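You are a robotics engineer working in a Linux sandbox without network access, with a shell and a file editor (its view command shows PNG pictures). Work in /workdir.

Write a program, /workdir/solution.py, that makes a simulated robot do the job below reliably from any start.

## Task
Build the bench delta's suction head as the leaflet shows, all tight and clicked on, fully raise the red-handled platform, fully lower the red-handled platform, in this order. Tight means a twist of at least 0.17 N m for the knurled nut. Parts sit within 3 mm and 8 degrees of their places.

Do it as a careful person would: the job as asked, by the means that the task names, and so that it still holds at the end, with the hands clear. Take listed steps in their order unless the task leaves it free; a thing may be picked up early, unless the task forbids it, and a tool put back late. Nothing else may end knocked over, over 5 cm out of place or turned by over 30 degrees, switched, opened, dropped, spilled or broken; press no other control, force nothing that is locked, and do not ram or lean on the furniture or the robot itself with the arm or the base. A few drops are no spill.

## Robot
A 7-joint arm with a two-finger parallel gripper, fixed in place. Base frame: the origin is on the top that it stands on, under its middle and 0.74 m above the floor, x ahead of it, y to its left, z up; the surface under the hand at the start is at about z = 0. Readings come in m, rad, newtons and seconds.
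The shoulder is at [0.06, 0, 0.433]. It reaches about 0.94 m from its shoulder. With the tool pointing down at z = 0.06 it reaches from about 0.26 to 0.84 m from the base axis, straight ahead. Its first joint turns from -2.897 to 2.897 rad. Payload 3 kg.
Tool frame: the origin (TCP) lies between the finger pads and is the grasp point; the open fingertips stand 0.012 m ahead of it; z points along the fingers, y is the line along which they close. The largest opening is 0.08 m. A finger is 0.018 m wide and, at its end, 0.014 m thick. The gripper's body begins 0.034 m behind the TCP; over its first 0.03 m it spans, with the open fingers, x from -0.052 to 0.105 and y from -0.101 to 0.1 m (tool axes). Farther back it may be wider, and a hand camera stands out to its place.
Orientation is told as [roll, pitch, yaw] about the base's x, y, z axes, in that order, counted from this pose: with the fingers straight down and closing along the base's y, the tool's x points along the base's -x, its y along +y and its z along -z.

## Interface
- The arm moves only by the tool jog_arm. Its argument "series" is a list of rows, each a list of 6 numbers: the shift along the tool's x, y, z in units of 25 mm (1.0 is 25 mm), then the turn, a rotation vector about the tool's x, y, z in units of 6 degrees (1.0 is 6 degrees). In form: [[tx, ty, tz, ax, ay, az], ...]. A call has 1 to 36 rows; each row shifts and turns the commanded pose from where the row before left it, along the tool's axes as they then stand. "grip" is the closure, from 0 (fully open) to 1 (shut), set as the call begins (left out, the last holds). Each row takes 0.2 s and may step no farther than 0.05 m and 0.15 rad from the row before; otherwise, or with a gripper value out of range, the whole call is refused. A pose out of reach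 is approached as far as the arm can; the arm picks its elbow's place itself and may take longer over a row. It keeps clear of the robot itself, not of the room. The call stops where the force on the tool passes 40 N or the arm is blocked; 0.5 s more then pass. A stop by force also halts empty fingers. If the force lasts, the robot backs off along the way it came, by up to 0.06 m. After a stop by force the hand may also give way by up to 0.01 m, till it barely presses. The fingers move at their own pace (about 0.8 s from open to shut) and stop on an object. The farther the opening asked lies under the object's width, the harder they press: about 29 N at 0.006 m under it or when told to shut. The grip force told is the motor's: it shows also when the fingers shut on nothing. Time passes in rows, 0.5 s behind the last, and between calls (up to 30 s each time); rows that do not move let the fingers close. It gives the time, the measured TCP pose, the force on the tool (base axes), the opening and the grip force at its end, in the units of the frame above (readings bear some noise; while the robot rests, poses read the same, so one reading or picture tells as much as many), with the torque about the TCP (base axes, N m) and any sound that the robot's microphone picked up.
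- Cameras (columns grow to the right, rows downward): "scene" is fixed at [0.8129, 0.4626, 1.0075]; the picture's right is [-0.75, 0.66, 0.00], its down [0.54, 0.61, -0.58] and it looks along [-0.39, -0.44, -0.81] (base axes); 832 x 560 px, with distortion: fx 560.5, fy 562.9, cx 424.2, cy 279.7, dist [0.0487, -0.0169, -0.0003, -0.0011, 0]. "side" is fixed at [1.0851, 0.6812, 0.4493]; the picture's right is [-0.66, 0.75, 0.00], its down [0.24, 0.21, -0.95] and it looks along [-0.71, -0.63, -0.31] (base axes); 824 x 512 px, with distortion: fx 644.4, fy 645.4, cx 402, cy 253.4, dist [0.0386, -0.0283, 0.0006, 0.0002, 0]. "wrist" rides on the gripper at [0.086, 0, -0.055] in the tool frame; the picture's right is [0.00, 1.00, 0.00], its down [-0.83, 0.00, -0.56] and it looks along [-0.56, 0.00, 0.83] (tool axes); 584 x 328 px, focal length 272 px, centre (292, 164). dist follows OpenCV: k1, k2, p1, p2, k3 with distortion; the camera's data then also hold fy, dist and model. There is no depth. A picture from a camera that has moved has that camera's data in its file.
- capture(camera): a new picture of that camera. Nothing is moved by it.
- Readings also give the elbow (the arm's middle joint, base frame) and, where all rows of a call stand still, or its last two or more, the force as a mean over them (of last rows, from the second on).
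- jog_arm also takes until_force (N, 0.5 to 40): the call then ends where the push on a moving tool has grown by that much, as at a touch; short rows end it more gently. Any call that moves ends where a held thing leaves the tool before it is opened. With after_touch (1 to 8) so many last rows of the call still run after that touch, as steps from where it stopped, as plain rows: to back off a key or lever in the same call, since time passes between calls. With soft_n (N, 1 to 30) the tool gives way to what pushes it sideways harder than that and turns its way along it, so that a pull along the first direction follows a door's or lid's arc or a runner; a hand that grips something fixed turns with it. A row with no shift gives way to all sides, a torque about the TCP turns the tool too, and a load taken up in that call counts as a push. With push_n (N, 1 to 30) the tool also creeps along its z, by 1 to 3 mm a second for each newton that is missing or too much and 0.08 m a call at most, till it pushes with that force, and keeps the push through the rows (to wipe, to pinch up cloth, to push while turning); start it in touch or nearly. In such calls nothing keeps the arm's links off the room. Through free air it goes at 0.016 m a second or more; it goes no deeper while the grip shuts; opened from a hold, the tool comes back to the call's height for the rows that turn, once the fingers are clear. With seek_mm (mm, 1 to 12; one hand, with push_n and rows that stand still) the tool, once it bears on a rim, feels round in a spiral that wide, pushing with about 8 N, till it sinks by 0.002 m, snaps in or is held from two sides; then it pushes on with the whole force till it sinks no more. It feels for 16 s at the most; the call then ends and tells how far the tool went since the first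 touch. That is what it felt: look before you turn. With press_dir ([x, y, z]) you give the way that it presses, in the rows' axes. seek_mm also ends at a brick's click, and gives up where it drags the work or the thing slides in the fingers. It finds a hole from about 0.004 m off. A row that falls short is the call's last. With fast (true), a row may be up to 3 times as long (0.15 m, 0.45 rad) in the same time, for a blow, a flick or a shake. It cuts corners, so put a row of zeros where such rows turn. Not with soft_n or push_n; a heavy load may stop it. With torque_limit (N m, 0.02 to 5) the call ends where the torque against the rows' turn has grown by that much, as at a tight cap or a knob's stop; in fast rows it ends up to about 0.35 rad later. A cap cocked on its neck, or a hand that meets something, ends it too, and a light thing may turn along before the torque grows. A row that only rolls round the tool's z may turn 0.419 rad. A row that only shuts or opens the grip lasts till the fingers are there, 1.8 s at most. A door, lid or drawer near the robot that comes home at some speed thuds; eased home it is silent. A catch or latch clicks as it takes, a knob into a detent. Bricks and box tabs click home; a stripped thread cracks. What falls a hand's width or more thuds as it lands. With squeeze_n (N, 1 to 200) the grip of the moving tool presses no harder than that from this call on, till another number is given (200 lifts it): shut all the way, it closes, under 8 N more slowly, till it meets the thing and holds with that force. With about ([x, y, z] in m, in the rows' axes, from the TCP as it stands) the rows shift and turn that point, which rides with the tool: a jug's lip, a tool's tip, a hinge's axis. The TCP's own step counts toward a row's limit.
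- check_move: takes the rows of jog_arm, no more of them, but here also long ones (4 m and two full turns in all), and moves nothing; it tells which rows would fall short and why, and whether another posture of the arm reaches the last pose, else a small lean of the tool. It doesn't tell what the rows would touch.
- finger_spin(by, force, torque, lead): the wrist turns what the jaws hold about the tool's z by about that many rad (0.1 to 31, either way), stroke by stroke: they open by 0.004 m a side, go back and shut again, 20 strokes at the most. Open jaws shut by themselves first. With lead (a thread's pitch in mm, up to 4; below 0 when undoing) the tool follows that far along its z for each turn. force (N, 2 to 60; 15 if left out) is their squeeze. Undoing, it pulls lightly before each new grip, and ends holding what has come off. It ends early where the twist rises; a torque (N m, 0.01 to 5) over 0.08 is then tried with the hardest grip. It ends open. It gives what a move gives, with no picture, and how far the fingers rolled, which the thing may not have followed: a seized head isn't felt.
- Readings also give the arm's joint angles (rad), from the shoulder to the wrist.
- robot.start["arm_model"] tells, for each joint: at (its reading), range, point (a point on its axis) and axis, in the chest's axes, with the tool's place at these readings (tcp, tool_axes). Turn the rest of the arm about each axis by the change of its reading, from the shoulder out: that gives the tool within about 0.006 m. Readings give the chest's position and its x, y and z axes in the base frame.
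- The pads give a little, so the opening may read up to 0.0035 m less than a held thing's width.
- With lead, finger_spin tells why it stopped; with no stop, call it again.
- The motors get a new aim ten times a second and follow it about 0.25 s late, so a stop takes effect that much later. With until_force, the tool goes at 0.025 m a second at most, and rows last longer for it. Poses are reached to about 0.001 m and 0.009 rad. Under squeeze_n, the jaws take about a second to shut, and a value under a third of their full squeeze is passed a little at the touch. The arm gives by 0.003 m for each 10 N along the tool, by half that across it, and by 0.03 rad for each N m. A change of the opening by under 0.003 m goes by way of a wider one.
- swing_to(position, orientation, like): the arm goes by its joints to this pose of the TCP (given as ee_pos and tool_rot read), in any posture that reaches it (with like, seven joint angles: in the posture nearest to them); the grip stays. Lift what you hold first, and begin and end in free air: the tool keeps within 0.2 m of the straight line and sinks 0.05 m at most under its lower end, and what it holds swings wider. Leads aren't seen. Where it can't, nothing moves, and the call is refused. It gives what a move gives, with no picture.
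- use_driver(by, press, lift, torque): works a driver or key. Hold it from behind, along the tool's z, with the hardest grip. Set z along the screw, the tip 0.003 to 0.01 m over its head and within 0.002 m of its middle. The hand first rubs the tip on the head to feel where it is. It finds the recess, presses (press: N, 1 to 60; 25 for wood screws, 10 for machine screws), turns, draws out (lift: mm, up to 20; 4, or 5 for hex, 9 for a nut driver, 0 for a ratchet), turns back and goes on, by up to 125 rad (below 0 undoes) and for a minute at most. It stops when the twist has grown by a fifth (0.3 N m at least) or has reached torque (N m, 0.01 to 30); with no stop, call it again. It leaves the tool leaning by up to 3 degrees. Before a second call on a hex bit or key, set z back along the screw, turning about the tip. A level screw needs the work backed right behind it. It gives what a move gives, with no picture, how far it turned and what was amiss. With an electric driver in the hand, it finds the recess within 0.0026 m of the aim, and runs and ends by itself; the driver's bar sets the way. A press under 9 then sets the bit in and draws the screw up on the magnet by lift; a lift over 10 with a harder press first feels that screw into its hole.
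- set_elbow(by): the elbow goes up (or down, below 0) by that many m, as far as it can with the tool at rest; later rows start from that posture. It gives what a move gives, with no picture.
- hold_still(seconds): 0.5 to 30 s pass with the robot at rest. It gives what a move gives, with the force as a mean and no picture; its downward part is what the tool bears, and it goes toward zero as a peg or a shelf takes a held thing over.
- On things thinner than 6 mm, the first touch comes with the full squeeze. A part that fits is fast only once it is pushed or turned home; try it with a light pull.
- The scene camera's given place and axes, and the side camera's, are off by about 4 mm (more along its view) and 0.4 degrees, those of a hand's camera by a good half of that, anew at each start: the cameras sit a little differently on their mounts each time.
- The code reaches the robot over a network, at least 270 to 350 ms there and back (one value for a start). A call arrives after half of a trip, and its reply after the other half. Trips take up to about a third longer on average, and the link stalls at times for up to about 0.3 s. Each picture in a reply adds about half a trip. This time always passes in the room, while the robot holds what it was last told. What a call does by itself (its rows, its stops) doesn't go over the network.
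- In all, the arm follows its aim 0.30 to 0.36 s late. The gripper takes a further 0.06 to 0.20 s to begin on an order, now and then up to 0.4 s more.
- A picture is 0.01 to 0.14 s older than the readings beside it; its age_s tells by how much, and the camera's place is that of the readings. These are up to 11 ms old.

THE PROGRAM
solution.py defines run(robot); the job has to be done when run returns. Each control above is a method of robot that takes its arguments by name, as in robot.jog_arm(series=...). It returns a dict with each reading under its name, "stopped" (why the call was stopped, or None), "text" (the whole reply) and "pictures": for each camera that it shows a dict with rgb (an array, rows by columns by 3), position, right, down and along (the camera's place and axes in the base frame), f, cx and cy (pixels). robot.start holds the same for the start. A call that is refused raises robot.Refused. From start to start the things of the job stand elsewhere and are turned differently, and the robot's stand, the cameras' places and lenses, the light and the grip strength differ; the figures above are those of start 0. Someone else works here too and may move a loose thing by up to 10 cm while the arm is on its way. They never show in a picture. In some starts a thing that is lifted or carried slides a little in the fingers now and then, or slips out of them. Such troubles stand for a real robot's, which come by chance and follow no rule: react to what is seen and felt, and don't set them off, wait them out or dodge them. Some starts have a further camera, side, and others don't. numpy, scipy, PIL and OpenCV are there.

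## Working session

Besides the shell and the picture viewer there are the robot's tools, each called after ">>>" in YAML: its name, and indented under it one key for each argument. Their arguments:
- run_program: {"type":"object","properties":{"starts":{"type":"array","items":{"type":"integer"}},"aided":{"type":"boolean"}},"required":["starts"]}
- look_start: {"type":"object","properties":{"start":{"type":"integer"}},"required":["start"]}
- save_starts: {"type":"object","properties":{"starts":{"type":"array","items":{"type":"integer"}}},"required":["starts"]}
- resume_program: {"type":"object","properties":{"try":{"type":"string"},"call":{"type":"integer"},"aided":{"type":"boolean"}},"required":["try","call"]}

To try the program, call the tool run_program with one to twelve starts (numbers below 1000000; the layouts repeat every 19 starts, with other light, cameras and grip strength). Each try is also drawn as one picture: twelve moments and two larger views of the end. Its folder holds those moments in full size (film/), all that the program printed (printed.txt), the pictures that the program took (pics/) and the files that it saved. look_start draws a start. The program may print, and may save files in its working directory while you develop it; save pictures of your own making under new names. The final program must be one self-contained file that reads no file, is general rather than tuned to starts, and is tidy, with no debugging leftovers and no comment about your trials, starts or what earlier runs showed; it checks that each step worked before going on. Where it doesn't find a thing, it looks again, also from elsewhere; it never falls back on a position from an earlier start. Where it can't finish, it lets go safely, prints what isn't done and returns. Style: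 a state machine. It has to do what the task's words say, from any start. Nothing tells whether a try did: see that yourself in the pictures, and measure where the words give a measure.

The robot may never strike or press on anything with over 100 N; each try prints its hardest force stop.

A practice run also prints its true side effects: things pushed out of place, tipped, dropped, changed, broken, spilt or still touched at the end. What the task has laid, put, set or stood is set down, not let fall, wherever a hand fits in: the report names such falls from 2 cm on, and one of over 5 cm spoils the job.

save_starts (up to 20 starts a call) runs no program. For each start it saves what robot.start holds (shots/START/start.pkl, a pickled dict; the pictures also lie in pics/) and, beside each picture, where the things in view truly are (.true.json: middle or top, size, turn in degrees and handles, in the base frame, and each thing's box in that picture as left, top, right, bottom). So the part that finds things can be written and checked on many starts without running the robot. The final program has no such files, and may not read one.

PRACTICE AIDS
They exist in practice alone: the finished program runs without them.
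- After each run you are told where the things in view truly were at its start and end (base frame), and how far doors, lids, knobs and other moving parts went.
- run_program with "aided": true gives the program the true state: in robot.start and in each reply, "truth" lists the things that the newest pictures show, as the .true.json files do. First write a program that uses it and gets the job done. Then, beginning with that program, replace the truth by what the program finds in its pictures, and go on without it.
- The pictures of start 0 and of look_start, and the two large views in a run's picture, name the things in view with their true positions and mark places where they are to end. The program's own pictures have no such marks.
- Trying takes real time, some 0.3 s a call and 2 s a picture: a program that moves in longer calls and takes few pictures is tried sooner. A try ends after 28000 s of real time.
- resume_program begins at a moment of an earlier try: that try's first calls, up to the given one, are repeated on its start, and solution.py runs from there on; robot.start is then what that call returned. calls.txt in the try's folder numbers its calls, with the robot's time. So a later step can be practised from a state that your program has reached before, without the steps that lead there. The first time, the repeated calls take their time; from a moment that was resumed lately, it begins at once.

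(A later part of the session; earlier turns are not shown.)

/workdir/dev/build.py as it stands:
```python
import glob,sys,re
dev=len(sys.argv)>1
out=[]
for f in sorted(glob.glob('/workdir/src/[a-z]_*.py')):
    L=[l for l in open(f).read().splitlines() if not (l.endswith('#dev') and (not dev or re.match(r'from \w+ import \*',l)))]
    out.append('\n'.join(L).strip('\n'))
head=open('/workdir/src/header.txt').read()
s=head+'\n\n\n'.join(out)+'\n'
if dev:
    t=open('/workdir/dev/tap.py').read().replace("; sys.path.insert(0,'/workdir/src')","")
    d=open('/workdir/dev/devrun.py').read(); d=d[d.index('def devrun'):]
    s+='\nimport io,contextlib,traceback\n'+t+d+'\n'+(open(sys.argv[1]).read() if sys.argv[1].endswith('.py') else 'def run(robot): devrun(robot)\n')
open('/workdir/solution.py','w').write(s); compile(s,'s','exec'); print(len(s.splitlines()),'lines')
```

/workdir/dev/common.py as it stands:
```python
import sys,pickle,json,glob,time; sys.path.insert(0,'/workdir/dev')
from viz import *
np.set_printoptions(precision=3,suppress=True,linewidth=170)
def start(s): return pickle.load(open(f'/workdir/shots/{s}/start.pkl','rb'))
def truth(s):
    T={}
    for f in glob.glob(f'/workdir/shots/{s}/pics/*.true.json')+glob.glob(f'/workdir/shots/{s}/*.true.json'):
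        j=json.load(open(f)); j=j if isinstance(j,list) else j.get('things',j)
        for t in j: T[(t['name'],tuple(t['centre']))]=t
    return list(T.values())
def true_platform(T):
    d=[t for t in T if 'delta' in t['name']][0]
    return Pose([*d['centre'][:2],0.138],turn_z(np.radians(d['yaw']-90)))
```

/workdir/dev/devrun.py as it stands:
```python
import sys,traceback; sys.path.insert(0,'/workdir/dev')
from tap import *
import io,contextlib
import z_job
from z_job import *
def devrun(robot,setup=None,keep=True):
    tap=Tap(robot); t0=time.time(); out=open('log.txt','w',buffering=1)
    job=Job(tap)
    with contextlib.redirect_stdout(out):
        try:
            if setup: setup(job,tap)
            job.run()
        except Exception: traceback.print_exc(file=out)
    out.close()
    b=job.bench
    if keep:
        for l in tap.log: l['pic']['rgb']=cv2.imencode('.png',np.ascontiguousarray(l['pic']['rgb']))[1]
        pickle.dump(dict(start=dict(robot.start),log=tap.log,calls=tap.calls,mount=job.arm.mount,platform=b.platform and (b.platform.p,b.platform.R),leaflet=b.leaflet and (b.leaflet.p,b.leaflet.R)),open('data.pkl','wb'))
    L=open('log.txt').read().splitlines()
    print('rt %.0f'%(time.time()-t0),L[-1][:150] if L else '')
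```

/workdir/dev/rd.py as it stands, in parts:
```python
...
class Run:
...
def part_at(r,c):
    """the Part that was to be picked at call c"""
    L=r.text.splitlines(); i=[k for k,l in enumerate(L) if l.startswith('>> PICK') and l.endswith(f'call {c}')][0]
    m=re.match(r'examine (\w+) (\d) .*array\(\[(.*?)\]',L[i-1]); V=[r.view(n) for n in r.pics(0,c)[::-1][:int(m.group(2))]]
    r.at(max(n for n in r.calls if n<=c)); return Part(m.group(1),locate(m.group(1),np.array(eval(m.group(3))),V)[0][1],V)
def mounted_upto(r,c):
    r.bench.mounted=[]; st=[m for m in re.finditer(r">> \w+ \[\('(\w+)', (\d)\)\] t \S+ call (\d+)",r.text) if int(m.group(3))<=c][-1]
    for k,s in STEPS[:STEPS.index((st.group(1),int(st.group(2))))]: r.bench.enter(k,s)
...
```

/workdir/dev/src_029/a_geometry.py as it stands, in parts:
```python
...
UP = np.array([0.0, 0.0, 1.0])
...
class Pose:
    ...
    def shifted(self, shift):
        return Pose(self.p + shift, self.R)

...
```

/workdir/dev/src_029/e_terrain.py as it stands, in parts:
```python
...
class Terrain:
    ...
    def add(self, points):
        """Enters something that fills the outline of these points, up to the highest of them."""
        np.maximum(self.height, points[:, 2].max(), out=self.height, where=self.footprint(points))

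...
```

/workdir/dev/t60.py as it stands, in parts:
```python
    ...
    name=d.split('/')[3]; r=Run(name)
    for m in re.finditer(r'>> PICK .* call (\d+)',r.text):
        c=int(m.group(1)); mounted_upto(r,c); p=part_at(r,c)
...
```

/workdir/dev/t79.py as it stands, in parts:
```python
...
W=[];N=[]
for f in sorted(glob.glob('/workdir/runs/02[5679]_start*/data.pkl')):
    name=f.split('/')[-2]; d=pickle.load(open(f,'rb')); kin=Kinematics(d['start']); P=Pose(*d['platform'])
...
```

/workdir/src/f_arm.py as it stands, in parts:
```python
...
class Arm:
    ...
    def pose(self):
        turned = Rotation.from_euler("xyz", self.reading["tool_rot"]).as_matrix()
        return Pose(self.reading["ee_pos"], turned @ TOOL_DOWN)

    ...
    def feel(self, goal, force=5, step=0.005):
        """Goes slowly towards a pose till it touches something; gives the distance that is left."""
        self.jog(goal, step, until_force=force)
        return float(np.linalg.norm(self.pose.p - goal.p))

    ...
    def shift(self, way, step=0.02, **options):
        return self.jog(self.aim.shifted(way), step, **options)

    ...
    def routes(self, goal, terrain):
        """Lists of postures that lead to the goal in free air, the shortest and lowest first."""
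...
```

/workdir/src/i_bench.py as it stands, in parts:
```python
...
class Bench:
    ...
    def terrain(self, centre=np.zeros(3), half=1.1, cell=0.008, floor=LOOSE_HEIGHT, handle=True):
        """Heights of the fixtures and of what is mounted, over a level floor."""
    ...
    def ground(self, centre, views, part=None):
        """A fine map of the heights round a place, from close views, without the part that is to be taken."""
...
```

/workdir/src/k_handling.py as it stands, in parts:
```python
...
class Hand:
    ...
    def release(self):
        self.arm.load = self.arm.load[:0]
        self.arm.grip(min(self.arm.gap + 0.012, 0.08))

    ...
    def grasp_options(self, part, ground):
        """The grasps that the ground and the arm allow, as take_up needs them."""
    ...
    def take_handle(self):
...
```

```bash
cd /workdir; cat runs/030_start142/log.txt | cut -c1-200; ls runs/029_start142 runs/030_start142
```

```text
>> SURVEY [('cup', 1)] t 1903.0 call 0
>> MOUNT [('cup', 1)] t 1903.0 call 0
MOUNT: the arm has brushed against something
>> MEASURE [('cup', 1)] t 1903.0 call 0
   REFUSED swing_to it found no way there; nothing moved
   REFUSED swing_to it found no way there; nothing moved
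calibrated 0.72 [ 0.26   -0.1875  0.1371] -0.4
>> SETTLE [('cup', 1)] t 1953.3 call 24
>> MOUNT [('cup', 1)] t 1953.3 call 24
   REFUSED swing_to it found no way there; nothing moved
in hand [0.66 0.63] [(array([-0.1, -0.1, -0. ]), 0.3), (array([ 0.6, -0.1, -0.8]), 1.5)]
platform [0.66 0.59] [array([-0. ,  0.4,  0. ]), array([ 0. ,  0.4, -0.2])]
   #34 jog_arm {'until_force': 6} stopped in row 8: the force on the tool changed by as much as was asked; the commanded pos snap [0.208, -0.1866, 0.2022] [0.0, -0.6, -1.5] 0.0265
  mount sunk 9.2 of 9.0 aside [-0.2  0.2] True [0.0, -0.6, -1.5]
  mount sunk 9.2 of 9.0 aside [-0.2  0.2] True [0.0, -0.6, -1.5]
  mount sunk 9.2 of 9.0 aside [-0.2  0.2] True [0.0, -0.6, -1.5]
>> CHECK [('cup', 1)] t 1974.4 call 36
over seat [0.83 0.82 0.48 0.3  0.28 0.2  0.26 0.26 0.22] 0.6
>> FETCH [('cup', 2)] t 1974.4 call 37
examine cup 1 [(0.03, array([0.2424, 0.1296, 0.0242]), 34)]
>> FETCH [('cup', 2)] t 1982.3 call 41
examine cup 1 [(0.04, array([0.3246, 0.0324, 0.0225]), 0)]
>> FETCH [('cup', 2)] t 1985.1 call 43
examine cup 1 [(0.83, array([0.2581, 0.0224, 0.0235]), 0)]
examine cup 2 [(0.74, array([0.2582, 0.0231, 0.0208]), 0)]
>> PICK [('cup', 2)] t 1997.5 call 47
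hover 0.74 [-0.3  0.1  0. ] 1.0
grasp lean 0 opening 0.012 tips 0.0137 lack 0.0028
hover 0.78 [0.8 0.4 0. ] 1.0
grasp lean 0 opening 0.012 tips 0.025 lack 0.0
>> MOUNT [('cup', 2)] t 2022.5 call 62
   REFUSED swing_to it found no way there; nothing moved
   REFUSED swing_to it found no way there; nothing moved
   REFUSED swing_to it found no way there; nothing moved
in hand [0.86 0.79] [(array([ 0.3, -0.4, -0.2]), 0.6), (array([ 0.2, -0.4, -0.2]), 0.9)]
platform [0.78 0.71] [array([-0.2, -0.4,  0. ]), array([-0.2, -0.6,  0.2])]
   #78 jog_arm {'until_force': 6} stopped in row 8: the force on the tool changed by as much as was asked; the commanded pos snap [0.2861, -0.2316, 0.2159] [1.3, -0.7, -0.1] 0.0274
  mount sunk 8.8 of 9.0 aside [-0.1  0.2] True [1.3, -0.7, -0.1]
  mount sunk 8.8 of 9.0 aside [-0.1  0.2] True [1.3, -0.7, -0.1]
  mount sunk 8.8 of 9.0 aside [-0.1  0.2] True [1.3, -0.7, -0.1]
>> CHECK [('cup', 2)] t 2050.5 call 80
over seat [0.79 0.79 0.38 0.31 0.26 0.24 0.26 0.3  0.23] 0.4
>> RAISE [] t 2050.5 call 81
platform [0.83 0.75] [array([0.1, 0. , 0. ]), array([ 0.1,  0. , -0.1])]
handle 0.0156 [-0.5   0.   -0.87] [0.2, -2.0, 0.2]
rise 0.060000000000000026
>> LOWER [] t 2073.2 call 91
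left 0.00010000000000001674
>> PARK [] t 2081.2 call 94
The job is done.
runs/029_start142:
calls.txt
data.pkl
film
film.png
log.txt
pics
printed.txt
solution.py

runs/030_start142:
calls.txt
data.pkl
film
film.png
log.txt
pics
printed.txt
solution.py
```

View /workdir/runs/030_start142/film.png

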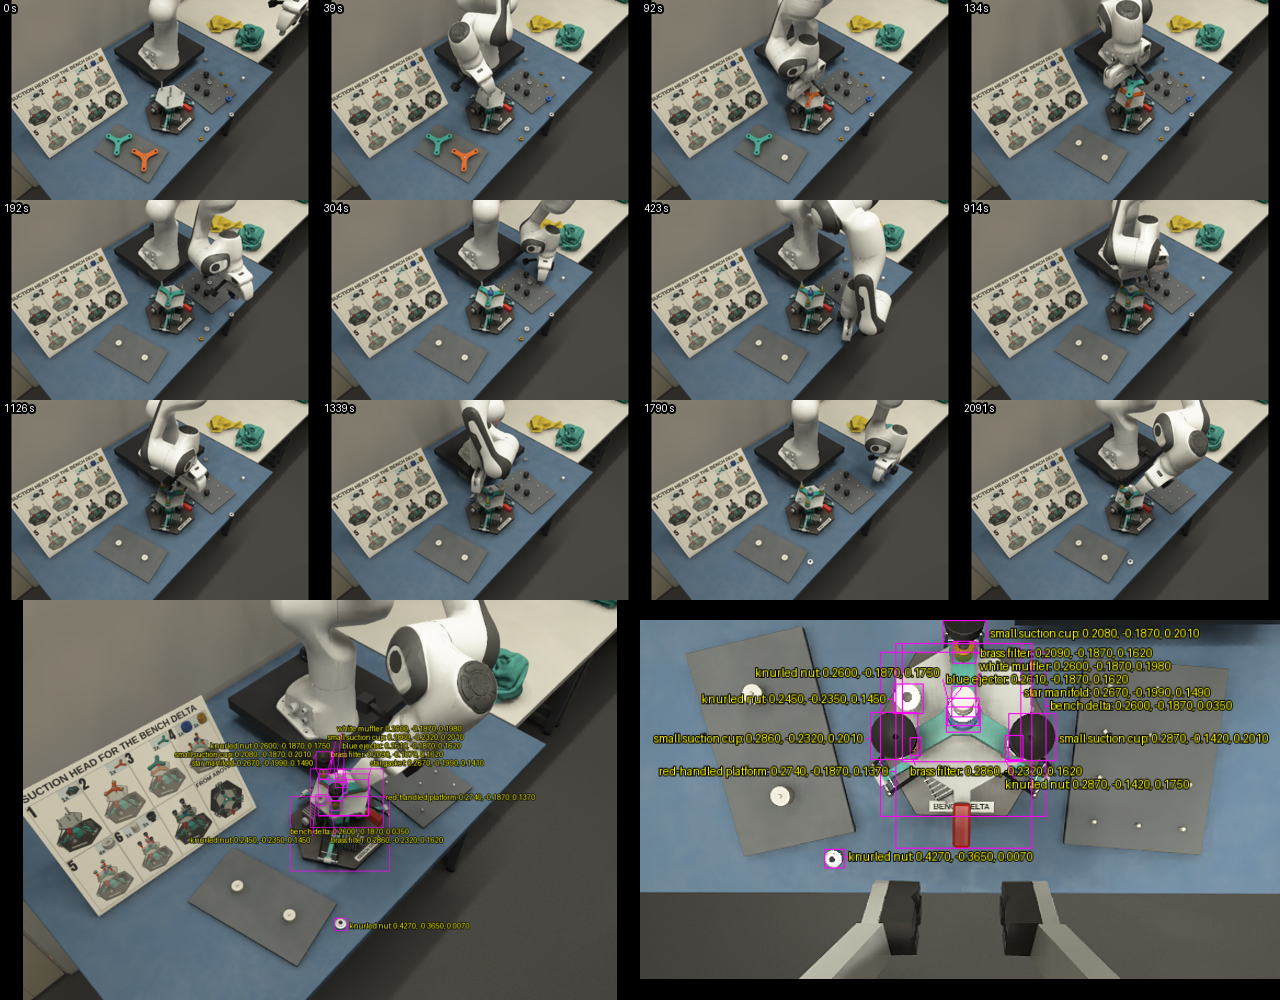

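View /workdir/runs/029_start142/film.png

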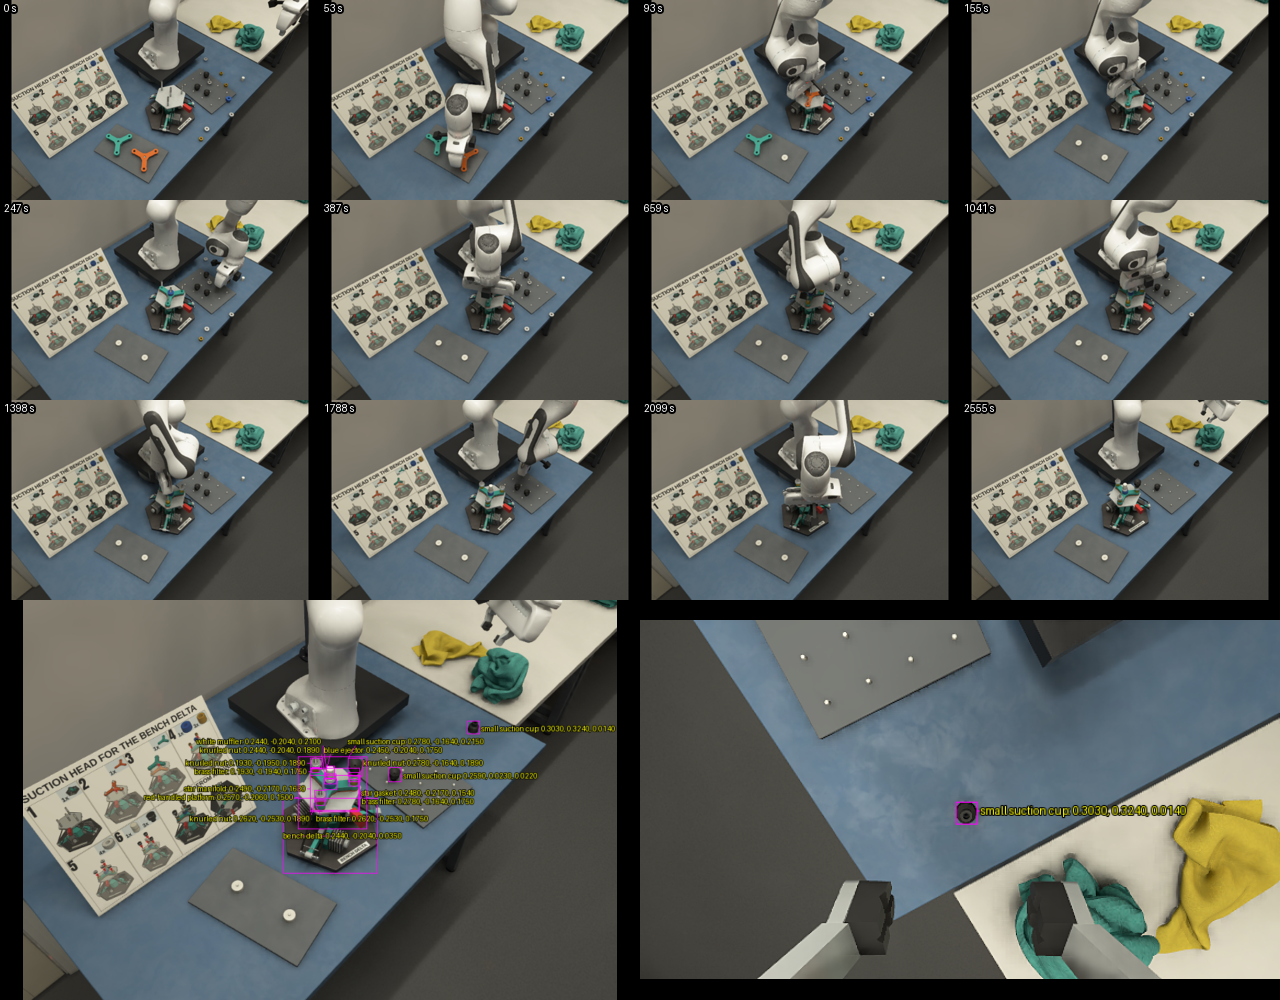

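```bash
cd /workdir; cat > dev/exp_settle2.py <<'EOF'
def setup(job,tap):
    settle,pick=job.settle,job.pick
    def first():
        s=settle(); job.settle=settle
        h=0.008+0.05*((job.bench.platform.p[0]*1000)%1)
        job.hand.take_handle(); job.arm.feel(job.arm.aim.shifted(UP*h),10); job.hand.release(); job.arm.shift(UP*0.15)
        print('LIFTED',h); job.bench.disturbed=True
        del job.steps[2:]
        return s
    def once():
        s=pick(); job.pick=pick; job.arm.brushed=True; job.bench.disturbed=False
        return s
    job.settle,job.pick=first,once
    tap.limit=900
def run(robot): devrun(robot,setup)
EOF
python dev/build.py dev/exp_settle2.py
```

```text
2276 lines
```

>>> run_program:
  starts: [142,120,139,134]

```text
start 142: the program ran to its end; ended at 374 s after 179 calls; force stops 0; side effects: none; picture: runs/031_start142/film.png
truly, at the start (base frame, m): bench delta middle [0.26, -0.185, 0.035], turned 90.0 degrees; star gasket middle [0.327, -0.431, 0.023], turned 103.0 degrees; star manifold middle [0.195, -0.461, 0.026], turned 103.0 degrees; brass filter middle [0.284, 0.203, 0.007], turned -8.0 degrees; brass filter middle [0.454, -0.192, 0.007], turned -3.0 degrees; brass filter middle [0.354, 0.144, 0.015], turned 0.0 degrees; blue ejector middle [0.416, 0.077, 0.015], turned -104.0 degrees; knurled nut middle [0.154, 0.235, 0.007], turned 94.0 degrees; knurled nut middle [0.478, 0.011, 0.007], turned -11.0 degrees; knurled nut middle [0.441, -0.134, 0.007], turned 33.0 degrees; knurled nut middle [0.282, 0.099, 0.015], turned -177.0 degrees; small suction cup middle [0.24, 0.124, 0.022], turned -5.0 degrees; small suction cup middle [0.259, 0.023, 0.022], turned -87.0 degrees; small suction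 cup middle [0.317, 0.027, 0.022], turned 37.0 degrees; white muffler middle [0.391, 0.246, 0.011], turned -138.0 degrees; red-handled platform middle [0.273, -0.185, 0.137], slid to 0.0001 (shut 0.0, open 0.06)
truly, at the end (base frame, m): bench delta middle [0.26, -0.185, 0.035], turned 90.0 degrees; star gasket middle [0.267, -0.197, 0.141], turned -150.0 degrees; star manifold middle [0.266, -0.173, 0.149], turned -30.0 degrees; brass filter middle [0.284, 0.203, 0.007], turned -8.0 degrees; brass filter middle [0.454, -0.192, 0.007], turned -3.0 degrees; brass filter middle [0.354, 0.144, 0.015], turned 0.0 degrees; blue ejector middle [0.416, 0.077, 0.015], turned -104.0 degrees; knurled nut middle [0.154, 0.235, 0.007], turned 94.0 degrees; knurled nut middle [0.478, 0.011, 0.007], turned -11.0 degrees; knurled nut middle [0.441, -0.134, 0.007], turned 33.0 degrees; knurled nut middle [0.282, 0.099, 0.015], turned -177.0 degrees; small suction cup middle [0.24, 0.124, 0.022], turned -5.0 degrees; small suction cup middle [0.259, 0.023, 0.022], turned -87.0 degrees; small suction cup middle [0.317, 0.027, 0.022], turned 37.0 degrees; white muffler middle [0.391, 0.246, 0.011], turned -138.0 degrees; red-handled platform middle [0.274, -0.185, 0.137], slid to -0.0 (shut 0.0, open 0.06)
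truly, parts that move: red-handled platform slides from 0 (shut) to 60 (open) mm: 0.1 at the start, 0 to 60 on the way, -0 at the end
rt 255 The job is done.

start 120: the program ran to its end; ended at 331 s after 137 calls; force stops 0; side effects: none; picture: runs/031_start120/film.png
truly, at the start (base frame, m): bench delta middle [0.45, 0.366, 0.035], turned 79.0 degrees; star gasket middle [0.692, 0.396, 0.023], turned 174.0 degrees; star manifold middle [0.763, 0.246, 0.014], turned -133.0 degrees; brass filter middle [0.036, 0.359, 0.007], turned -178.0 degrees; brass filter middle [0.187, 0.474, 0.007], turned 114.0 degrees; brass filter middle [0.029, 0.395, 0.007], turned -165.0 degrees; blue ejector middle [0.25, 0.365, 0.015], turned 102.0 degrees; knurled nut middle [0.185, 0.233, 0.015], turned -103.0 degrees; knurled nut middle [0.258, 0.304, 0.015], turned -17.0 degrees; knurled nut middle [0.273, 0.466, 0.011], turned 123.0 degrees; knurled nut middle [0.129, 0.455, 0.015], turned -130.0 degrees; small suction cup middle [0.136, 0.266, 0.022], turned 113.0 degrees; small suction cup middle [0.203, 0.418, 0.022], turned -60.0 degrees; small suction cup middle [0.035, 0.267, 0.014], turned 138.0 degrees; white muffler middle [0.233, 0.196, 0.008], turned 5.0 degrees; red-handled platform middle [0.463, 0.363, 0.137], slid to 0.0004 (shut 0.0, open 0.06)
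truly, at the end (base frame, m): bench delta middle [0.45, 0.366, 0.035], turned 79.0 degrees; star gasket middle [0.692, 0.396, 0.023], turned 174.0 degrees; star manifold middle [0.763, 0.246, 0.014], turned -133.0 degrees; brass filter middle [0.036, 0.359, 0.007], turned -178.0 degrees; brass filter middle [0.187, 0.474, 0.007], turned 114.0 degrees; brass filter middle [0.029, 0.395, 0.007], turned -165.0 degrees; blue ejector middle [0.25, 0.365, 0.015], turned 102.0 degrees; knurled nut middle [0.185, 0.233, 0.015], turned -103.0 degrees; knurled nut middle [0.258, 0.304, 0.015], turned -17.0 degrees; knurled nut middle [0.273, 0.466, 0.011], turned 123.0 degrees; knurled nut middle [0.129, 0.455, 0.015], turned -130.0 degrees; small suction cup middle [0.136, 0.266, 0.022], turned 113.0 degrees; small suction cup middle [0.203, 0.418, 0.022], turned -60.0 degrees; small suction cup middle [0.035, 0.267, 0.014], turned 138.0 degrees; white muffler middle [0.233, 0.196, 0.008], turned 5.0 degrees; red-handled platform middle [0.463, 0.363, 0.184], slid to 0.0468 (shut 0.0, open 0.06)
truly, parts that move: red-handled platform slides from 0 (shut) to 60 (open) mm: 0.4 at the start, 0.3 to 46.8 on the way, 46.8 at the end
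rt 219 Not done: mount a gasket, mount a manifold, raise the platform, lower the platform

start 139: the program ran to its end; ended at 379 s after 155 calls; force stops 0; side effects: none; picture: runs/031_start139/film.png
truly, at the start (base frame, m): bench delta middle [0.45, 0.366, 0.035], turned 79.0 degrees; star gasket middle [0.692, 0.396, 0.023], turned 174.0 degrees; star manifold middle [0.763, 0.246, 0.014], turned -133.0 degrees; brass filter middle [0.036, 0.359, 0.007], turned -178.0 degrees; brass filter middle [0.187, 0.474, 0.007], turned 114.0 degrees; brass filter middle [0.029, 0.395, 0.007], turned -165.0 degrees; blue ejector middle [0.25, 0.365, 0.015], turned 102.0 degrees; knurled nut middle [0.185, 0.233, 0.015], turned -103.0 degrees; knurled nut middle [0.258, 0.304, 0.015], turned -17.0 degrees; knurled nut middle [0.273, 0.466, 0.011], turned 123.0 degrees; knurled nut middle [0.129, 0.455, 0.015], turned -130.0 degrees; small suction cup middle [0.136, 0.266, 0.022], turned 113.0 degrees; small suction cup middle [0.203, 0.418, 0.022], turned -60.0 degrees; small suction cup middle [0.035, 0.267, 0.014], turned 138.0 degrees; white muffler middle [0.233, 0.196, 0.008], turned 5.0 degrees; red-handled platform middle [0.463, 0.363, 0.137], slid to 0.0004 (shut 0.0, open 0.06)
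truly, at the end (base frame, m): bench delta middle [0.45, 0.366, 0.035], turned 79.0 degrees; star gasket middle [0.692, 0.396, 0.023], turned 174.0 degrees; star manifold middle [0.763, 0.246, 0.014], turned -133.0 degrees; brass filter middle [0.036, 0.359, 0.007], turned -178.0 degrees; brass filter middle [0.187, 0.474, 0.007], turned 114.0 degrees; brass filter middle [0.029, 0.395, 0.007], turned -165.0 degrees; blue ejector middle [0.25, 0.365, 0.015], turned 102.0 degrees; knurled nut middle [0.185, 0.233, 0.015], turned -103.0 degrees; knurled nut middle [0.258, 0.304, 0.015], turned -17.0 degrees; knurled nut middle [0.273, 0.466, 0.011], turned 123.0 degrees; knurled nut middle [0.129, 0.455, 0.015], turned -130.0 degrees; small suction cup middle [0.136, 0.266, 0.022], turned 113.0 degrees; small suction cup middle [0.203, 0.418, 0.022], turned -60.0 degrees; small suction cup middle [0.035, 0.267, 0.014], turned 138.0 degrees; white muffler middle [0.233, 0.196, 0.008], turned 5.0 degrees; red-handled platform middle [0.463, 0.363, 0.182], slid to 0.0454 (shut 0.0, open 0.06)
truly, parts that move: red-handled platform slides from 0 (shut) to 60 (open) mm: 0.4 at the start, 0.2 to 45.4 on the way, 45.4 at the end
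rt 236 Not done: mount a gasket, mount a manifold, raise the platform, lower the platform

start 134: the program ran to its end; ended at 364 s after 173 calls; force stops 0; side effects: none; picture: runs/031_start134/film.png
truly, at the start (base frame, m): bench delta middle [0.31, -0.135, 0.035], turned 90.0 degrees; star gasket middle [0.42, -0.377, 0.023], turned 89.0 degrees; star manifold middle [0.285, -0.374, 0.026], turned 89.0 degrees; brass filter middle [0.5, 0.162, 0.007], turned 110.0 degrees; brass filter middle [0.373, 0.137, 0.015], turned 169.0 degrees; brass filter middle [0.253, 0.214, 0.015], turned 25.0 degrees; blue ejector middle [0.214, 0.288, 0.007], turned -142.0 degrees; knurled nut middle [0.362, 0.205, 0.015], turned -106.0 degrees; knurled nut middle [0.303, 0.293, 0.007], turned 65.0 degrees; knurled nut middle [0.481, 0.286, 0.007], turned -168.0 degrees; knurled nut middle [0.508, 0.115, 0.007], turned -39.0 degrees; small suction cup middle [0.363, 0.278, 0.014], turned 62.0 degrees; small suction cup middle [0.387, 0.075, 0.022], turned 59.0 degrees; small suction cup middle [0.306, 0.076, 0.022], turned -94.0 degrees; white muffler middle [0.25, 0.094, 0.019], turned -76.0 degrees; red-handled platform middle [0.323, -0.135, 0.137], slid to 0.0001 (shut 0.0, open 0.06)
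truly, at the end (base frame, m): bench delta middle [0.31, -0.135, 0.035], turned 90.0 degrees; star gasket middle [0.317, -0.147, 0.141], turned -150.0 degrees; star manifold middle [0.316, -0.146, 0.149], turned -150.0 degrees; brass filter middle [0.5, 0.162, 0.007], turned 110.0 degrees; brass filter middle [0.373, 0.137, 0.015], turned 169.0 degrees; brass filter middle [0.253, 0.214, 0.015], turned 25.0 degrees; blue ejector middle [0.214, 0.288, 0.007], turned -142.0 degrees; knurled nut middle [0.362, 0.205, 0.015], turned -106.0 degrees; knurled nut middle [0.303, 0.293, 0.007], turned 65.0 degrees; knurled nut middle [0.481, 0.286, 0.007], turned -168.0 degrees; knurled nut middle [0.508, 0.115, 0.007], turned -39.0 degrees; small suction cup middle [0.363, 0.278, 0.014], turned 62.0 degrees; small suction cup middle [0.387, 0.075, 0.022], turned 59.0 degrees; small suction cup middle [0.306, 0.076, 0.022], turned -94.0 degrees; white muffler middle [0.25, 0.094, 0.019], turned -76.0 degrees; red-handled platform middle [0.323, -0.135, 0.137], slid to -0.0 (shut 0.0, open 0.06)
truly, parts that move: red-handled platform slides from 0 (shut) to 60 (open) mm: 0.1 at the start, 0 to 59.9 on the way, -0 at the end
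rt 253 The job is done.
```

```bash
cd /workdir; for s in 142 120 139; do echo == $s; grep -v REFUSED runs/031_start$s/log.txt | cut -c1-170 | head -60; done
```

```text
== 142
>> SURVEY [('gasket', 3)] t 0.0 call 0
>> MEASURE [('gasket', 3)] t 19.0 call 11
calibrated 0.86 [ 0.2598 -0.1851  0.1371] 0.3
>> SETTLE [('gasket', 3)] t 44.1 call 21
platform [0.87 0.8 ] [array([ 0. , -0.2,  0. ]), array([-0. , -0.2,  0.1])]
handle 0.0159 [-0.5  -0.   -0.87] [-0.5, -2.9, 0.4]
LIFTED 0.048074145765802885
>> FETCH [('gasket', 3)] t 69.6 call 34
examine gasket 1 [(0.89, array([ 0.3392, -0.4286,  0.0222]), 0)]
examine gasket 2 [(0.83, array([ 0.3393, -0.4286,  0.022 ]), 0)]
>> PICK [('gasket', 3)] t 78.2 call 38
hover 0.73 [0.8 0.3 0. ] 0.83
grasp lean 30 opening 0.012 tips 0.019 lack 0.0
>> MOUNT [('gasket', 3)] t 95.3 call 48
MOUNT: the arm has brushed against something
>> MEASURE [('gasket', 3)] t 95.3 call 48
calibrated 0.69 [ 0.26   -0.1851  0.1853] 0.4
>> SETTLE [('gasket', 3)] t 145.0 call 73
in hand [0.41 0.67] [(array([-0.3, -0. ,  0.1]), 0.3), (array([-1.7, -0.1,  0.6]), 1.0)]
in hand [0.73 0.65] [(array([ 0. , -0.2,  0. ]), 0.1), (array([ 0.1, -0.2, -0.1]), 0.1)]
set down [0.25 0.32 0.  ] left 0.0046 lean 30 tilt 1
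platform [0.89 0.81] [array([-0.1, -0.1,  0. ]), array([-0.1, -0.1,  0. ])]
handle 0.0159 [ 0.  0. -1.] [1.0, -0.4, 1.0]
>> FETCH [('gasket', 3)] t 203.0 call 99
examine gasket 1 [(0.92, array([0.2517, 0.3183, 0.0017]), 0)]
examine gasket 2 [(0.82, array([0.2516, 0.3188, 0.0021]), 0)]
>> PICK [('gasket', 3)] t 213.1 call 104
hover 0.84 [ 0.4 -0.7  0. ] 1.0
grasp lean 0 opening 0.012 tips 0.0001 lack 0.0
>> MOUNT [('gasket', 3)] t 230.1 call 112
in hand [0.64 0.56] [(array([-0. , -0.5,  0.4]), 0.1), (array([-0.1, -0.5,  0.4]), 0.1)]
platform [0.77 0.7 ] [array([ 0.6, -0. ,  0. ]), array([ 0.6, -0.1,  0.1])]
  mount sunk 57.6 of 44.9 aside [ 0.8 -0.1] False [-0.7, 0.9, 0.4]
  mount sunk 57.6 of 44.9 aside [ 0.8 -0.1] False [-0.7, 0.9, 0.4]
  mount sunk 57.6 of 44.9 aside [ 0.8 -0.1] False [-0.7, 0.9, 0.4]
>> CHECK [('gasket', 3)] t 261.7 call 126
over seat [0.7  0.69 0.67 0.39 0.39 0.37 0.28 0.17 0.18] 0.0
>> FETCH [('manifold', 3)] t 261.7 call 127
examine manifold 1 [(0.92, array([ 0.2076, -0.4583,  0.0256]), 0)]
examine manifold 2 [(0.86, array([ 0.2077, -0.4582,  0.0257]), 0)]
>> PICK [('manifold', 3)] t 273.9 call 133
hover 0.85 [-0.1  0.7  0. ] 1.0
grasp lean 0 opening 0.012 tips 0.0242 lack 0.0
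>> MOUNT [('manifold', 3)] t 294.6 call 143
in hand [0.68 0.61] [(array([ 1. , -0.4,  0.4]), 0.2), (array([ 1. , -0.4,  0.4]), 0.2)]
platform [0.7  0.61] [array([ 0.2, -0. ,  0. ]), array([ 0.2, -0. ,  0. ])]
  mount sunk 52.7 of 48.0 aside [-0.5  0.4] False [0.6, -0.6, 2.8]
  mount sunk 52.7 of 48.0 aside [-0.5  0.4] False [0.6, -0.6, 2.8]
  mount sunk 52.7 of 48.0 aside [-0.5  0.4] False [0.6, -0.6, 2.8]
>> CHECK [('manifold', 3)] t 327.6 call 160
over seat [0.61 0.59 0.56 0.48 0.29 0.25 0.24 0.28 0.32] 0.2
>> RAISE [] t 327.6 call 161
platform [0.8  0.71] [array([-0.5, -0.2, -0. ]), array([-0.5, -0.2, -0. ])]
handle 0.0161 [-0.5  -0.   -0.87] [0.0, 1.1, -0.2]
rise 0.060100000000000015
>> LOWER [] t 356.1 call 174
left 0.00010000000000001674
>> PARK [] t 364.1 call 177
The job is done.
== 120
>> SURVEY [('gasket', 3)] t 0.0 call 0
>> MEASURE [('gasket', 3)] t 21.8 call 12
calibrated 0.84 [0.4498 0.3662 0.1378] -11.0
>> SETTLE [('gasket', 3)] t 47.2 call 22
platform [0.87 0.79] [array([ 0.1, -0.2,  0. ]), array([ 0.1, -0.2,  0. ])]
handle 0.0161 [ 0.  0. -1.] [0.7, -1.8, -0.4]
LIFTED 0.04678536376192585
>> FETCH [('gasket', 3)] t 71.1 call 35
examine gasket 1 [(0.91, array([0.6932, 0.4089, 0.0222]), 0)]
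examine gasket 2 [(0.85, array([0.6933, 0.409 , 0.0222]), 0)]
>> PICK [('gasket', 3)] t 79.7 call 39
PICK: the hand can't get at the gasket
>> FETCH [('gasket', 3)] t 79.7 call 39
examine gasket 1 [(0.91, array([0.6931, 0.4088, 0.0221]), 0)]
examine gasket 2 [(0.81, array([0.6933, 0.409 , 0.0221]), 0)]
>> PICK [('gasket', 3)] t 97.4 call 43
PICK: the hand can't get at the gasket
>> FETCH [('gasket', 3)] t 97.4 call 43
examine gasket 1 [(0.91, array([0.6931, 0.4087, 0.0222]), 0)]
examine gasket 2 [(0.84, array([0.6933, 0.4088, 0.0221]), 0)]
>> PICK [('gasket', 3)] t 115.0 call 47
PICK: the hand can't get at the gasket
>> FETCH [('gasket', 3)] t 115.0 call 47
>> SEARCH [('gasket', 3)] t 115.0 call 47
>> FETCH [('gasket', 3)] t 130.8 call 54
examine gasket 1 [(0.9, array([0.693 , 0.409 , 0.0223]), 0)]
examine gasket 2 [(0.84, array([0.6932, 0.4091, 0.022 ]), 0)]
>> PICK [('gasket', 3)] t 144.1 call 59
PICK: the hand can't get at the gasket
>> FETCH [('gasket', 3)] t 144.1 call 59
examine gasket 1 [(0.9, array([0.6931, 0.4088, 0.0221]), 0)]
examine gasket 2 [(0.83, array([0.6933, 0.4089, 0.022 ]), 0)]
>> PICK [('gasket', 3)] t 161.7 call 63
PICK: the hand can't get at the gasket
>> FETCH [('gasket', 3)] t 161.7 call 63
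>> SEARCH [('gasket', 3)] t 161.7 call 63
>> FETCH [('gasket', 3)] t 204.6 call 86
examine gasket 1 [(0.9, array([0.6929, 0.4091, 0.0221]), 0)]
examine gasket 2 [(0.83, array([0.6931, 0.4091, 0.0217]), 0)]
>> PICK [('gasket', 3)] t 216.4 call 91
PICK: the hand can't get at the gasket
>> FETCH [('gasket', 3)] t 216.4 call 91
>> SEARCH [('gasket', 3)] t 216.4 call 91
>> FETCH [('gasket', 3)] t 282.4 call 125
examine gasket 1 [(0.9, array([0.6929, 0.409 , 0.022 ]), 0)]
examine gasket 2 [(0.85, array([0.693 , 0.409 , 0.0218]), 0)]
>> PICK [('gasket', 3)] t 295.8 call 131
PICK: the hand can't get at the gasket
>> FETCH [('gasket', 3)] t 295.8 call 131
examine gasket 1 [(0.9, array([0.693 , 0.4088, 0.0222]), 0)]
examine gasket 2 [(0.79, array([0.6933, 0.409 , 0.0218]), 0)]
>> PICK [('gasket', 3)] t 313.3 call 135
PICK: the hand can't get at the gasket
>> FETCH [('gasket', 3)] t 313.3 call 135
>> SEARCH [('gasket', 3)] t 313.3 call 135
>> GIVE_UP [('gasket', 3)] t 313.3 call 135
>> PARK [('gasket', 3)] t 313.3 call 135
Not done: mount a gasket, mount a manifold, raise the platform, lower the platform
== 139
>> SURVEY [('gasket', 3)] t 0.0 call 0
>> MEASURE [('gasket', 3)] t 24.1 call 13
calibrated 0.87 [0.4498 0.366  0.1372] -11.0
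>> SETTLE [('gasket', 3)] t 50.8 call 23
platform [0.89 0.81] [array([ 0. ,  0.1, -0. ]), array([ 0. ,  0.1, -0. ])]
handle 0.0161 [ 0.  0. -1.] [0.1, -0.1, 1.1]
LIFTED 0.04675436475156846
>> FETCH [('gasket', 3)] t 76.2 call 36
examine gasket 1 [(0.92, array([0.6932, 0.4091, 0.0215]), 0)]
examine gasket 2 [(0.88, array([0.6933, 0.4092, 0.0217]), 0)]
>> PICK [('gasket', 3)] t 86.0 call 40
PICK: the hand can't get at the gasket
>> FETCH [('gasket', 3)] t 86.0 call 40
examine gasket 1 [(0.91, array([0.6934, 0.4092, 0.0219]), 0)]
examine gasket 2 [(0.86, array([0.6933, 0.4091, 0.0216]), 0)]
>> PICK [('gasket', 3)] t 104.1 call 44
PICK: the hand can't get at the gasket
>> FETCH [('gasket', 3)] t 104.1 call 44
examine gasket 1 [(0.91, array([0.6933, 0.4092, 0.0214]), 0)]
examine gasket 2 [(0.86, array([0.6932, 0.4091, 0.0214]), 0)]
>> PICK [('gasket', 3)] t 122.8 call 48
PICK: the hand can't get at the gasket
>> FETCH [('gasket', 3)] t 122.8 call 48
>> SEARCH [('gasket', 3)] t 122.8 call 48
>> FETCH [('gasket', 3)] t 143.5 call 57
examine gasket 1 [(0.91, array([0.6931, 0.4089, 0.0215]), 0)]
examine gasket 2 [(0.87, array([0.6931, 0.409 , 0.0217]), 0)]
>> PICK [('gasket', 3)] t 155.3 call 62
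PICK: the hand can't get at the gasket
>> FETCH [('gasket', 3)] t 155.3 call 62
examine gasket 1 [(0.91, array([0.6932, 0.4091, 0.0215]), 0)]
examine gasket 2 [(0.88, array([0.6933, 0.4092, 0.0218]), 0)]
>> PICK [('gasket', 3)] t 172.8 call 66
PICK: the hand can't get at the gasket
>> FETCH [('gasket', 3)] t 172.8 call 66
>> SEARCH [('gasket', 3)] t 172.8 call 66
>> FETCH [('gasket', 3)] t 228.5 call 93
examine gasket 1 [(0.9, array([0.6931, 0.4089, 0.0214]), 0)]
examine gasket 2 [(0.86, array([0.6932, 0.4091, 0.022 ]), 0)]
>> PICK [('gasket', 3)] t 241.6 call 98
PICK: the hand can't get at the gasket
>> FETCH [('gasket', 3)] t 241.6 call 98
>> SEARCH [('gasket', 3)] t 241.6 call 98
>> FETCH [('gasket', 3)] t 329.6 call 143
examine gasket 1 [(0.91, array([0.6932, 0.4089, 0.0216]), 0)]
examine gasket 2 [(0.88, array([0.6932, 0.4089, 0.0217]), 0)]
>> PICK [('gasket', 3)] t 343.8 call 149
PICK: the hand can't get at the gasket
>> FETCH [('gasket', 3)] t 343.8 call 149
examine gasket 1 [(0.91, array([0.6933, 0.4089, 0.0217]), 0)]
examine gasket 2 [(0.87, array([0.6932, 0.409 , 0.0222]), 0)]
>> PICK [('gasket', 3)] t 361.7 call 153
PICK: the hand can't get at the gasket
>> FETCH [('gasket', 3)] t 361.7 call 153
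>> SEARCH [('gasket', 3)] t 361.7 call 153
>> GIVE_UP [('gasket', 3)] t 361.7 call 153
>> PARK [('gasket', 3)] t 361.7 call 153
Not done: mount a gasket, mount a manifold, raise the platform, lower the platform
```

```bash
cd /workdir/dev; cat > t80.py <<'EOF'
from rd import *
import glob
seen=set()
for d in sorted(glob.glob('/workdir/runs/02[5679]_start*/data.pkl'))[::-1]:
    name=d.split('/')[3]; lay=int(name.split('start')[1])%19
    if lay in seen or lay%2!=int(sys.argv[1]) or 'The job is done' not in open(d.replace('data.pkl','log.txt')).read(): continue
    seen.add(lay); r=Run(name); out=[]
    for m in re.finditer(r'>> PICK .* call (\d+)',r.text):
        c=int(m.group(1)); mounted_upto(r,c); p=part_at(r,c)
        O=r.hand.grasp_options(p,r.bench.ground(p.pose.p,p.views,p)); O=sorted([o for o in O if np.isfinite(o[0])],key=lambda o:o[0]); T=r.bench.terrain()
        ok=any(r.arm.routes(o[1],T) for o in O[:4])
        out.append(f"{p.kind[:3]} {O[0][0] if O else np.inf:.1f}{'' if ok else ' NOROUTE'}")
    print(lay,name,' '.join(out),flush=True)
EOF
(timeout 500 python t80.py 0 > /tmp/a0.txt 2>&1 &  timeout 500 python t80.py 1 > /tmp/a1.txt 2>&1 ; wait); cat /tmp/a0.txt /tmp/a1.txt | sort -n
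```

```text
0 027_start133 gas 0.1 man 0.2 eje 0.3 fil 0.6 fil 0.3 fil 0.2 fil 0.3 nut 0.4 nut 2.5 nut 0.2 nut 0.2 muf 0.2 cup 0.2 cup 0.3 cup 0.3
1 029_start153 gas 0.9 man 0.7 eje 0.4 fil 0.6 fil 0.5 fil 0.2 nut 0.2 nut 0.2 nut 0.3 nut 0.2 muf 1.8 cup 1.1 cup 0.3 cup 0.3
2 027_start135 gas 0.1 man 0.4 eje 0.3 fil 1.3 fil 0.4 fil 1.7 fil 0.3 fil 3.0 nut 0.3 nut 0.3 nut 0.9 nut 3.0 muf 0.2 cup 0.3 cup 0.3 cup 0.5
3 027_start136 gas 0.4 man 0.1 eje 0.6 fil 0.7 fil 0.2 fil 0.2 nut 1.4 nut 0.2 nut 0.4 nut 0.4 muf 0.6 cup 0.3 cup 0.2 cup 0.3
4 027_start137 gas 0.4 man 0.3 eje 0.2 fil 0.4 fil 1.3 fil 2.4 nut 0.2 nut 0.4 nut 0.3 nut 0.2 muf 0.2 cup 2.9 cup 0.3 cup 0.3
5 027_start138 gas 0.3 man 0.4 eje 0.7 fil 1.2 fil 0.3 fil 1.6 fil 1.1 fil 0.4 nut 0.2 nut 0.6 nut 0.2 nut 0.4 muf 0.3 cup 0.3 cup 1.1 cup 0.4 cup 0.5
6 029_start158 gas 1.6 man 0.2 eje 0.2 eje 0.3 fil 0.7 fil 0.3 fil 0.4 nut 0.2 nut 2.5 nut 0.3 nut 5.6 nut 1.4 nut 0.3 muf 9.6 muf 5.0 muf 1.3 muf 0.3 cup 2.4 cup 2.4 cup 0.3
7 027_start140 gas 0.1 man 0.3 eje 0.3 fil 0.3 fil 1.7 fil 0.2 fil 2.2 nut 1.6 nut 0.2 nut 0.2 nut 0.3 nut 0.9 muf 0.5 cup 0.3 cup 0.7 cup 0.3
8 029_start141 gas 0.3 man 0.1 eje 1.7 fil 0.7 fil 0.4 fil 0.2 fil 0.4 nut 0.3 nut 0.2 nut 0.3 nut 1.4 muf 0.5 cup 0.2 cup 0.3 cup 0.2
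9 026_start123 gas 0.4 man 0.3 eje 0.3 fil 0.3 fil 0.4 fil 1.8 nut 1.0 nut 2.0 nut 3.3 nut 1.9 muf 0.3 cup 1.3 cup 1.1 cup 3.0
10 029_start143 gas 0.2 man 0.2 eje 0.3 fil 0.6 fil 0.4 fil 0.6 nut 0.2 nut 0.2 nut 0.2 nut 0.7 muf 0.7 cup 0.6 cup 0.8 cup 0.3
11 029_start144 gas 0.2 man 0.2 eje 0.6 fil 0.4 fil 0.3 fil 2.1 nut 0.9 nut 0.3 nut 0.2 nut 0.6 nut 0.3 muf 0.2 cup 0.6 cup 0.2 cup 5.5
12 029_start145 gas 0.6 man 0.7 eje 0.6 fil 0.2 fil 3.0 fil 2.0 nut 0.2 nut 4.4 nut 1.5 nut 1.6 nut 2.2 muf 0.4 cup 0.5 cup 5.6 cup 0.2
13 029_start146 gas 0.7 man 0.2 eje 0.8 eje 2.6 fil 0.3 fil 0.2 fil 0.2 nut 0.3 nut 0.3 nut 2.4 nut 0.7 muf 0.2 cup 0.3 cup 0.3 cup 0.2
14 029_start147 gas 1.4 man 0.2 eje 0.3 fil 0.4 fil 0.7 fil 2.1 fil 0.3 nut 2.3 nut 1.5 nut 0.2 nut 0.2 nut 0.2 muf 0.3 cup 0.4 cup 0.4 cup 0.5
15 026_start129 gas 0.4 man 0.2 eje 0.3 fil 0.2 fil 3.8 fil 2.0 nut 0.6 nut 0.2 nut 0.2 nut 0.2 muf 0.3 cup 1.2 cup 0.3 cup 2.4
16 025_start130 gas 0.2 man 0.3 eje 0.2 fil 0.2 fil 0.3 fil 4.1 fil 0.3 nut 1.6 nut 0.3 nut 0.2 nut 0.2 muf 0.6 cup 0.8 cup 0.3 cup 0.3
17 026_start131 gas 0.3 man 0.3 eje 0.7 fil 0.6 fil 0.7 fil 0.3 nut 0.2 nut 0.2 nut 0.6 nut 0.3 nut 0.2 muf 0.2 cup 0.3 cup 0.7 cup 0.2
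18 027_start132 gas 0.1 man 0.3 eje 0.3 fil 0.7 fil 0.6 fil 0.2 nut 2.9 nut 1.4 nut 0.2 nut 1.1 nut 0.3 muf 0.6 cup 0.2 cup 0.3 cup 0.3
```

```bash
cd /workdir; python dev/build.py dev; rm -rf dev/src_032; cp -r src dev/src_032
```

```text
2262 lines
```

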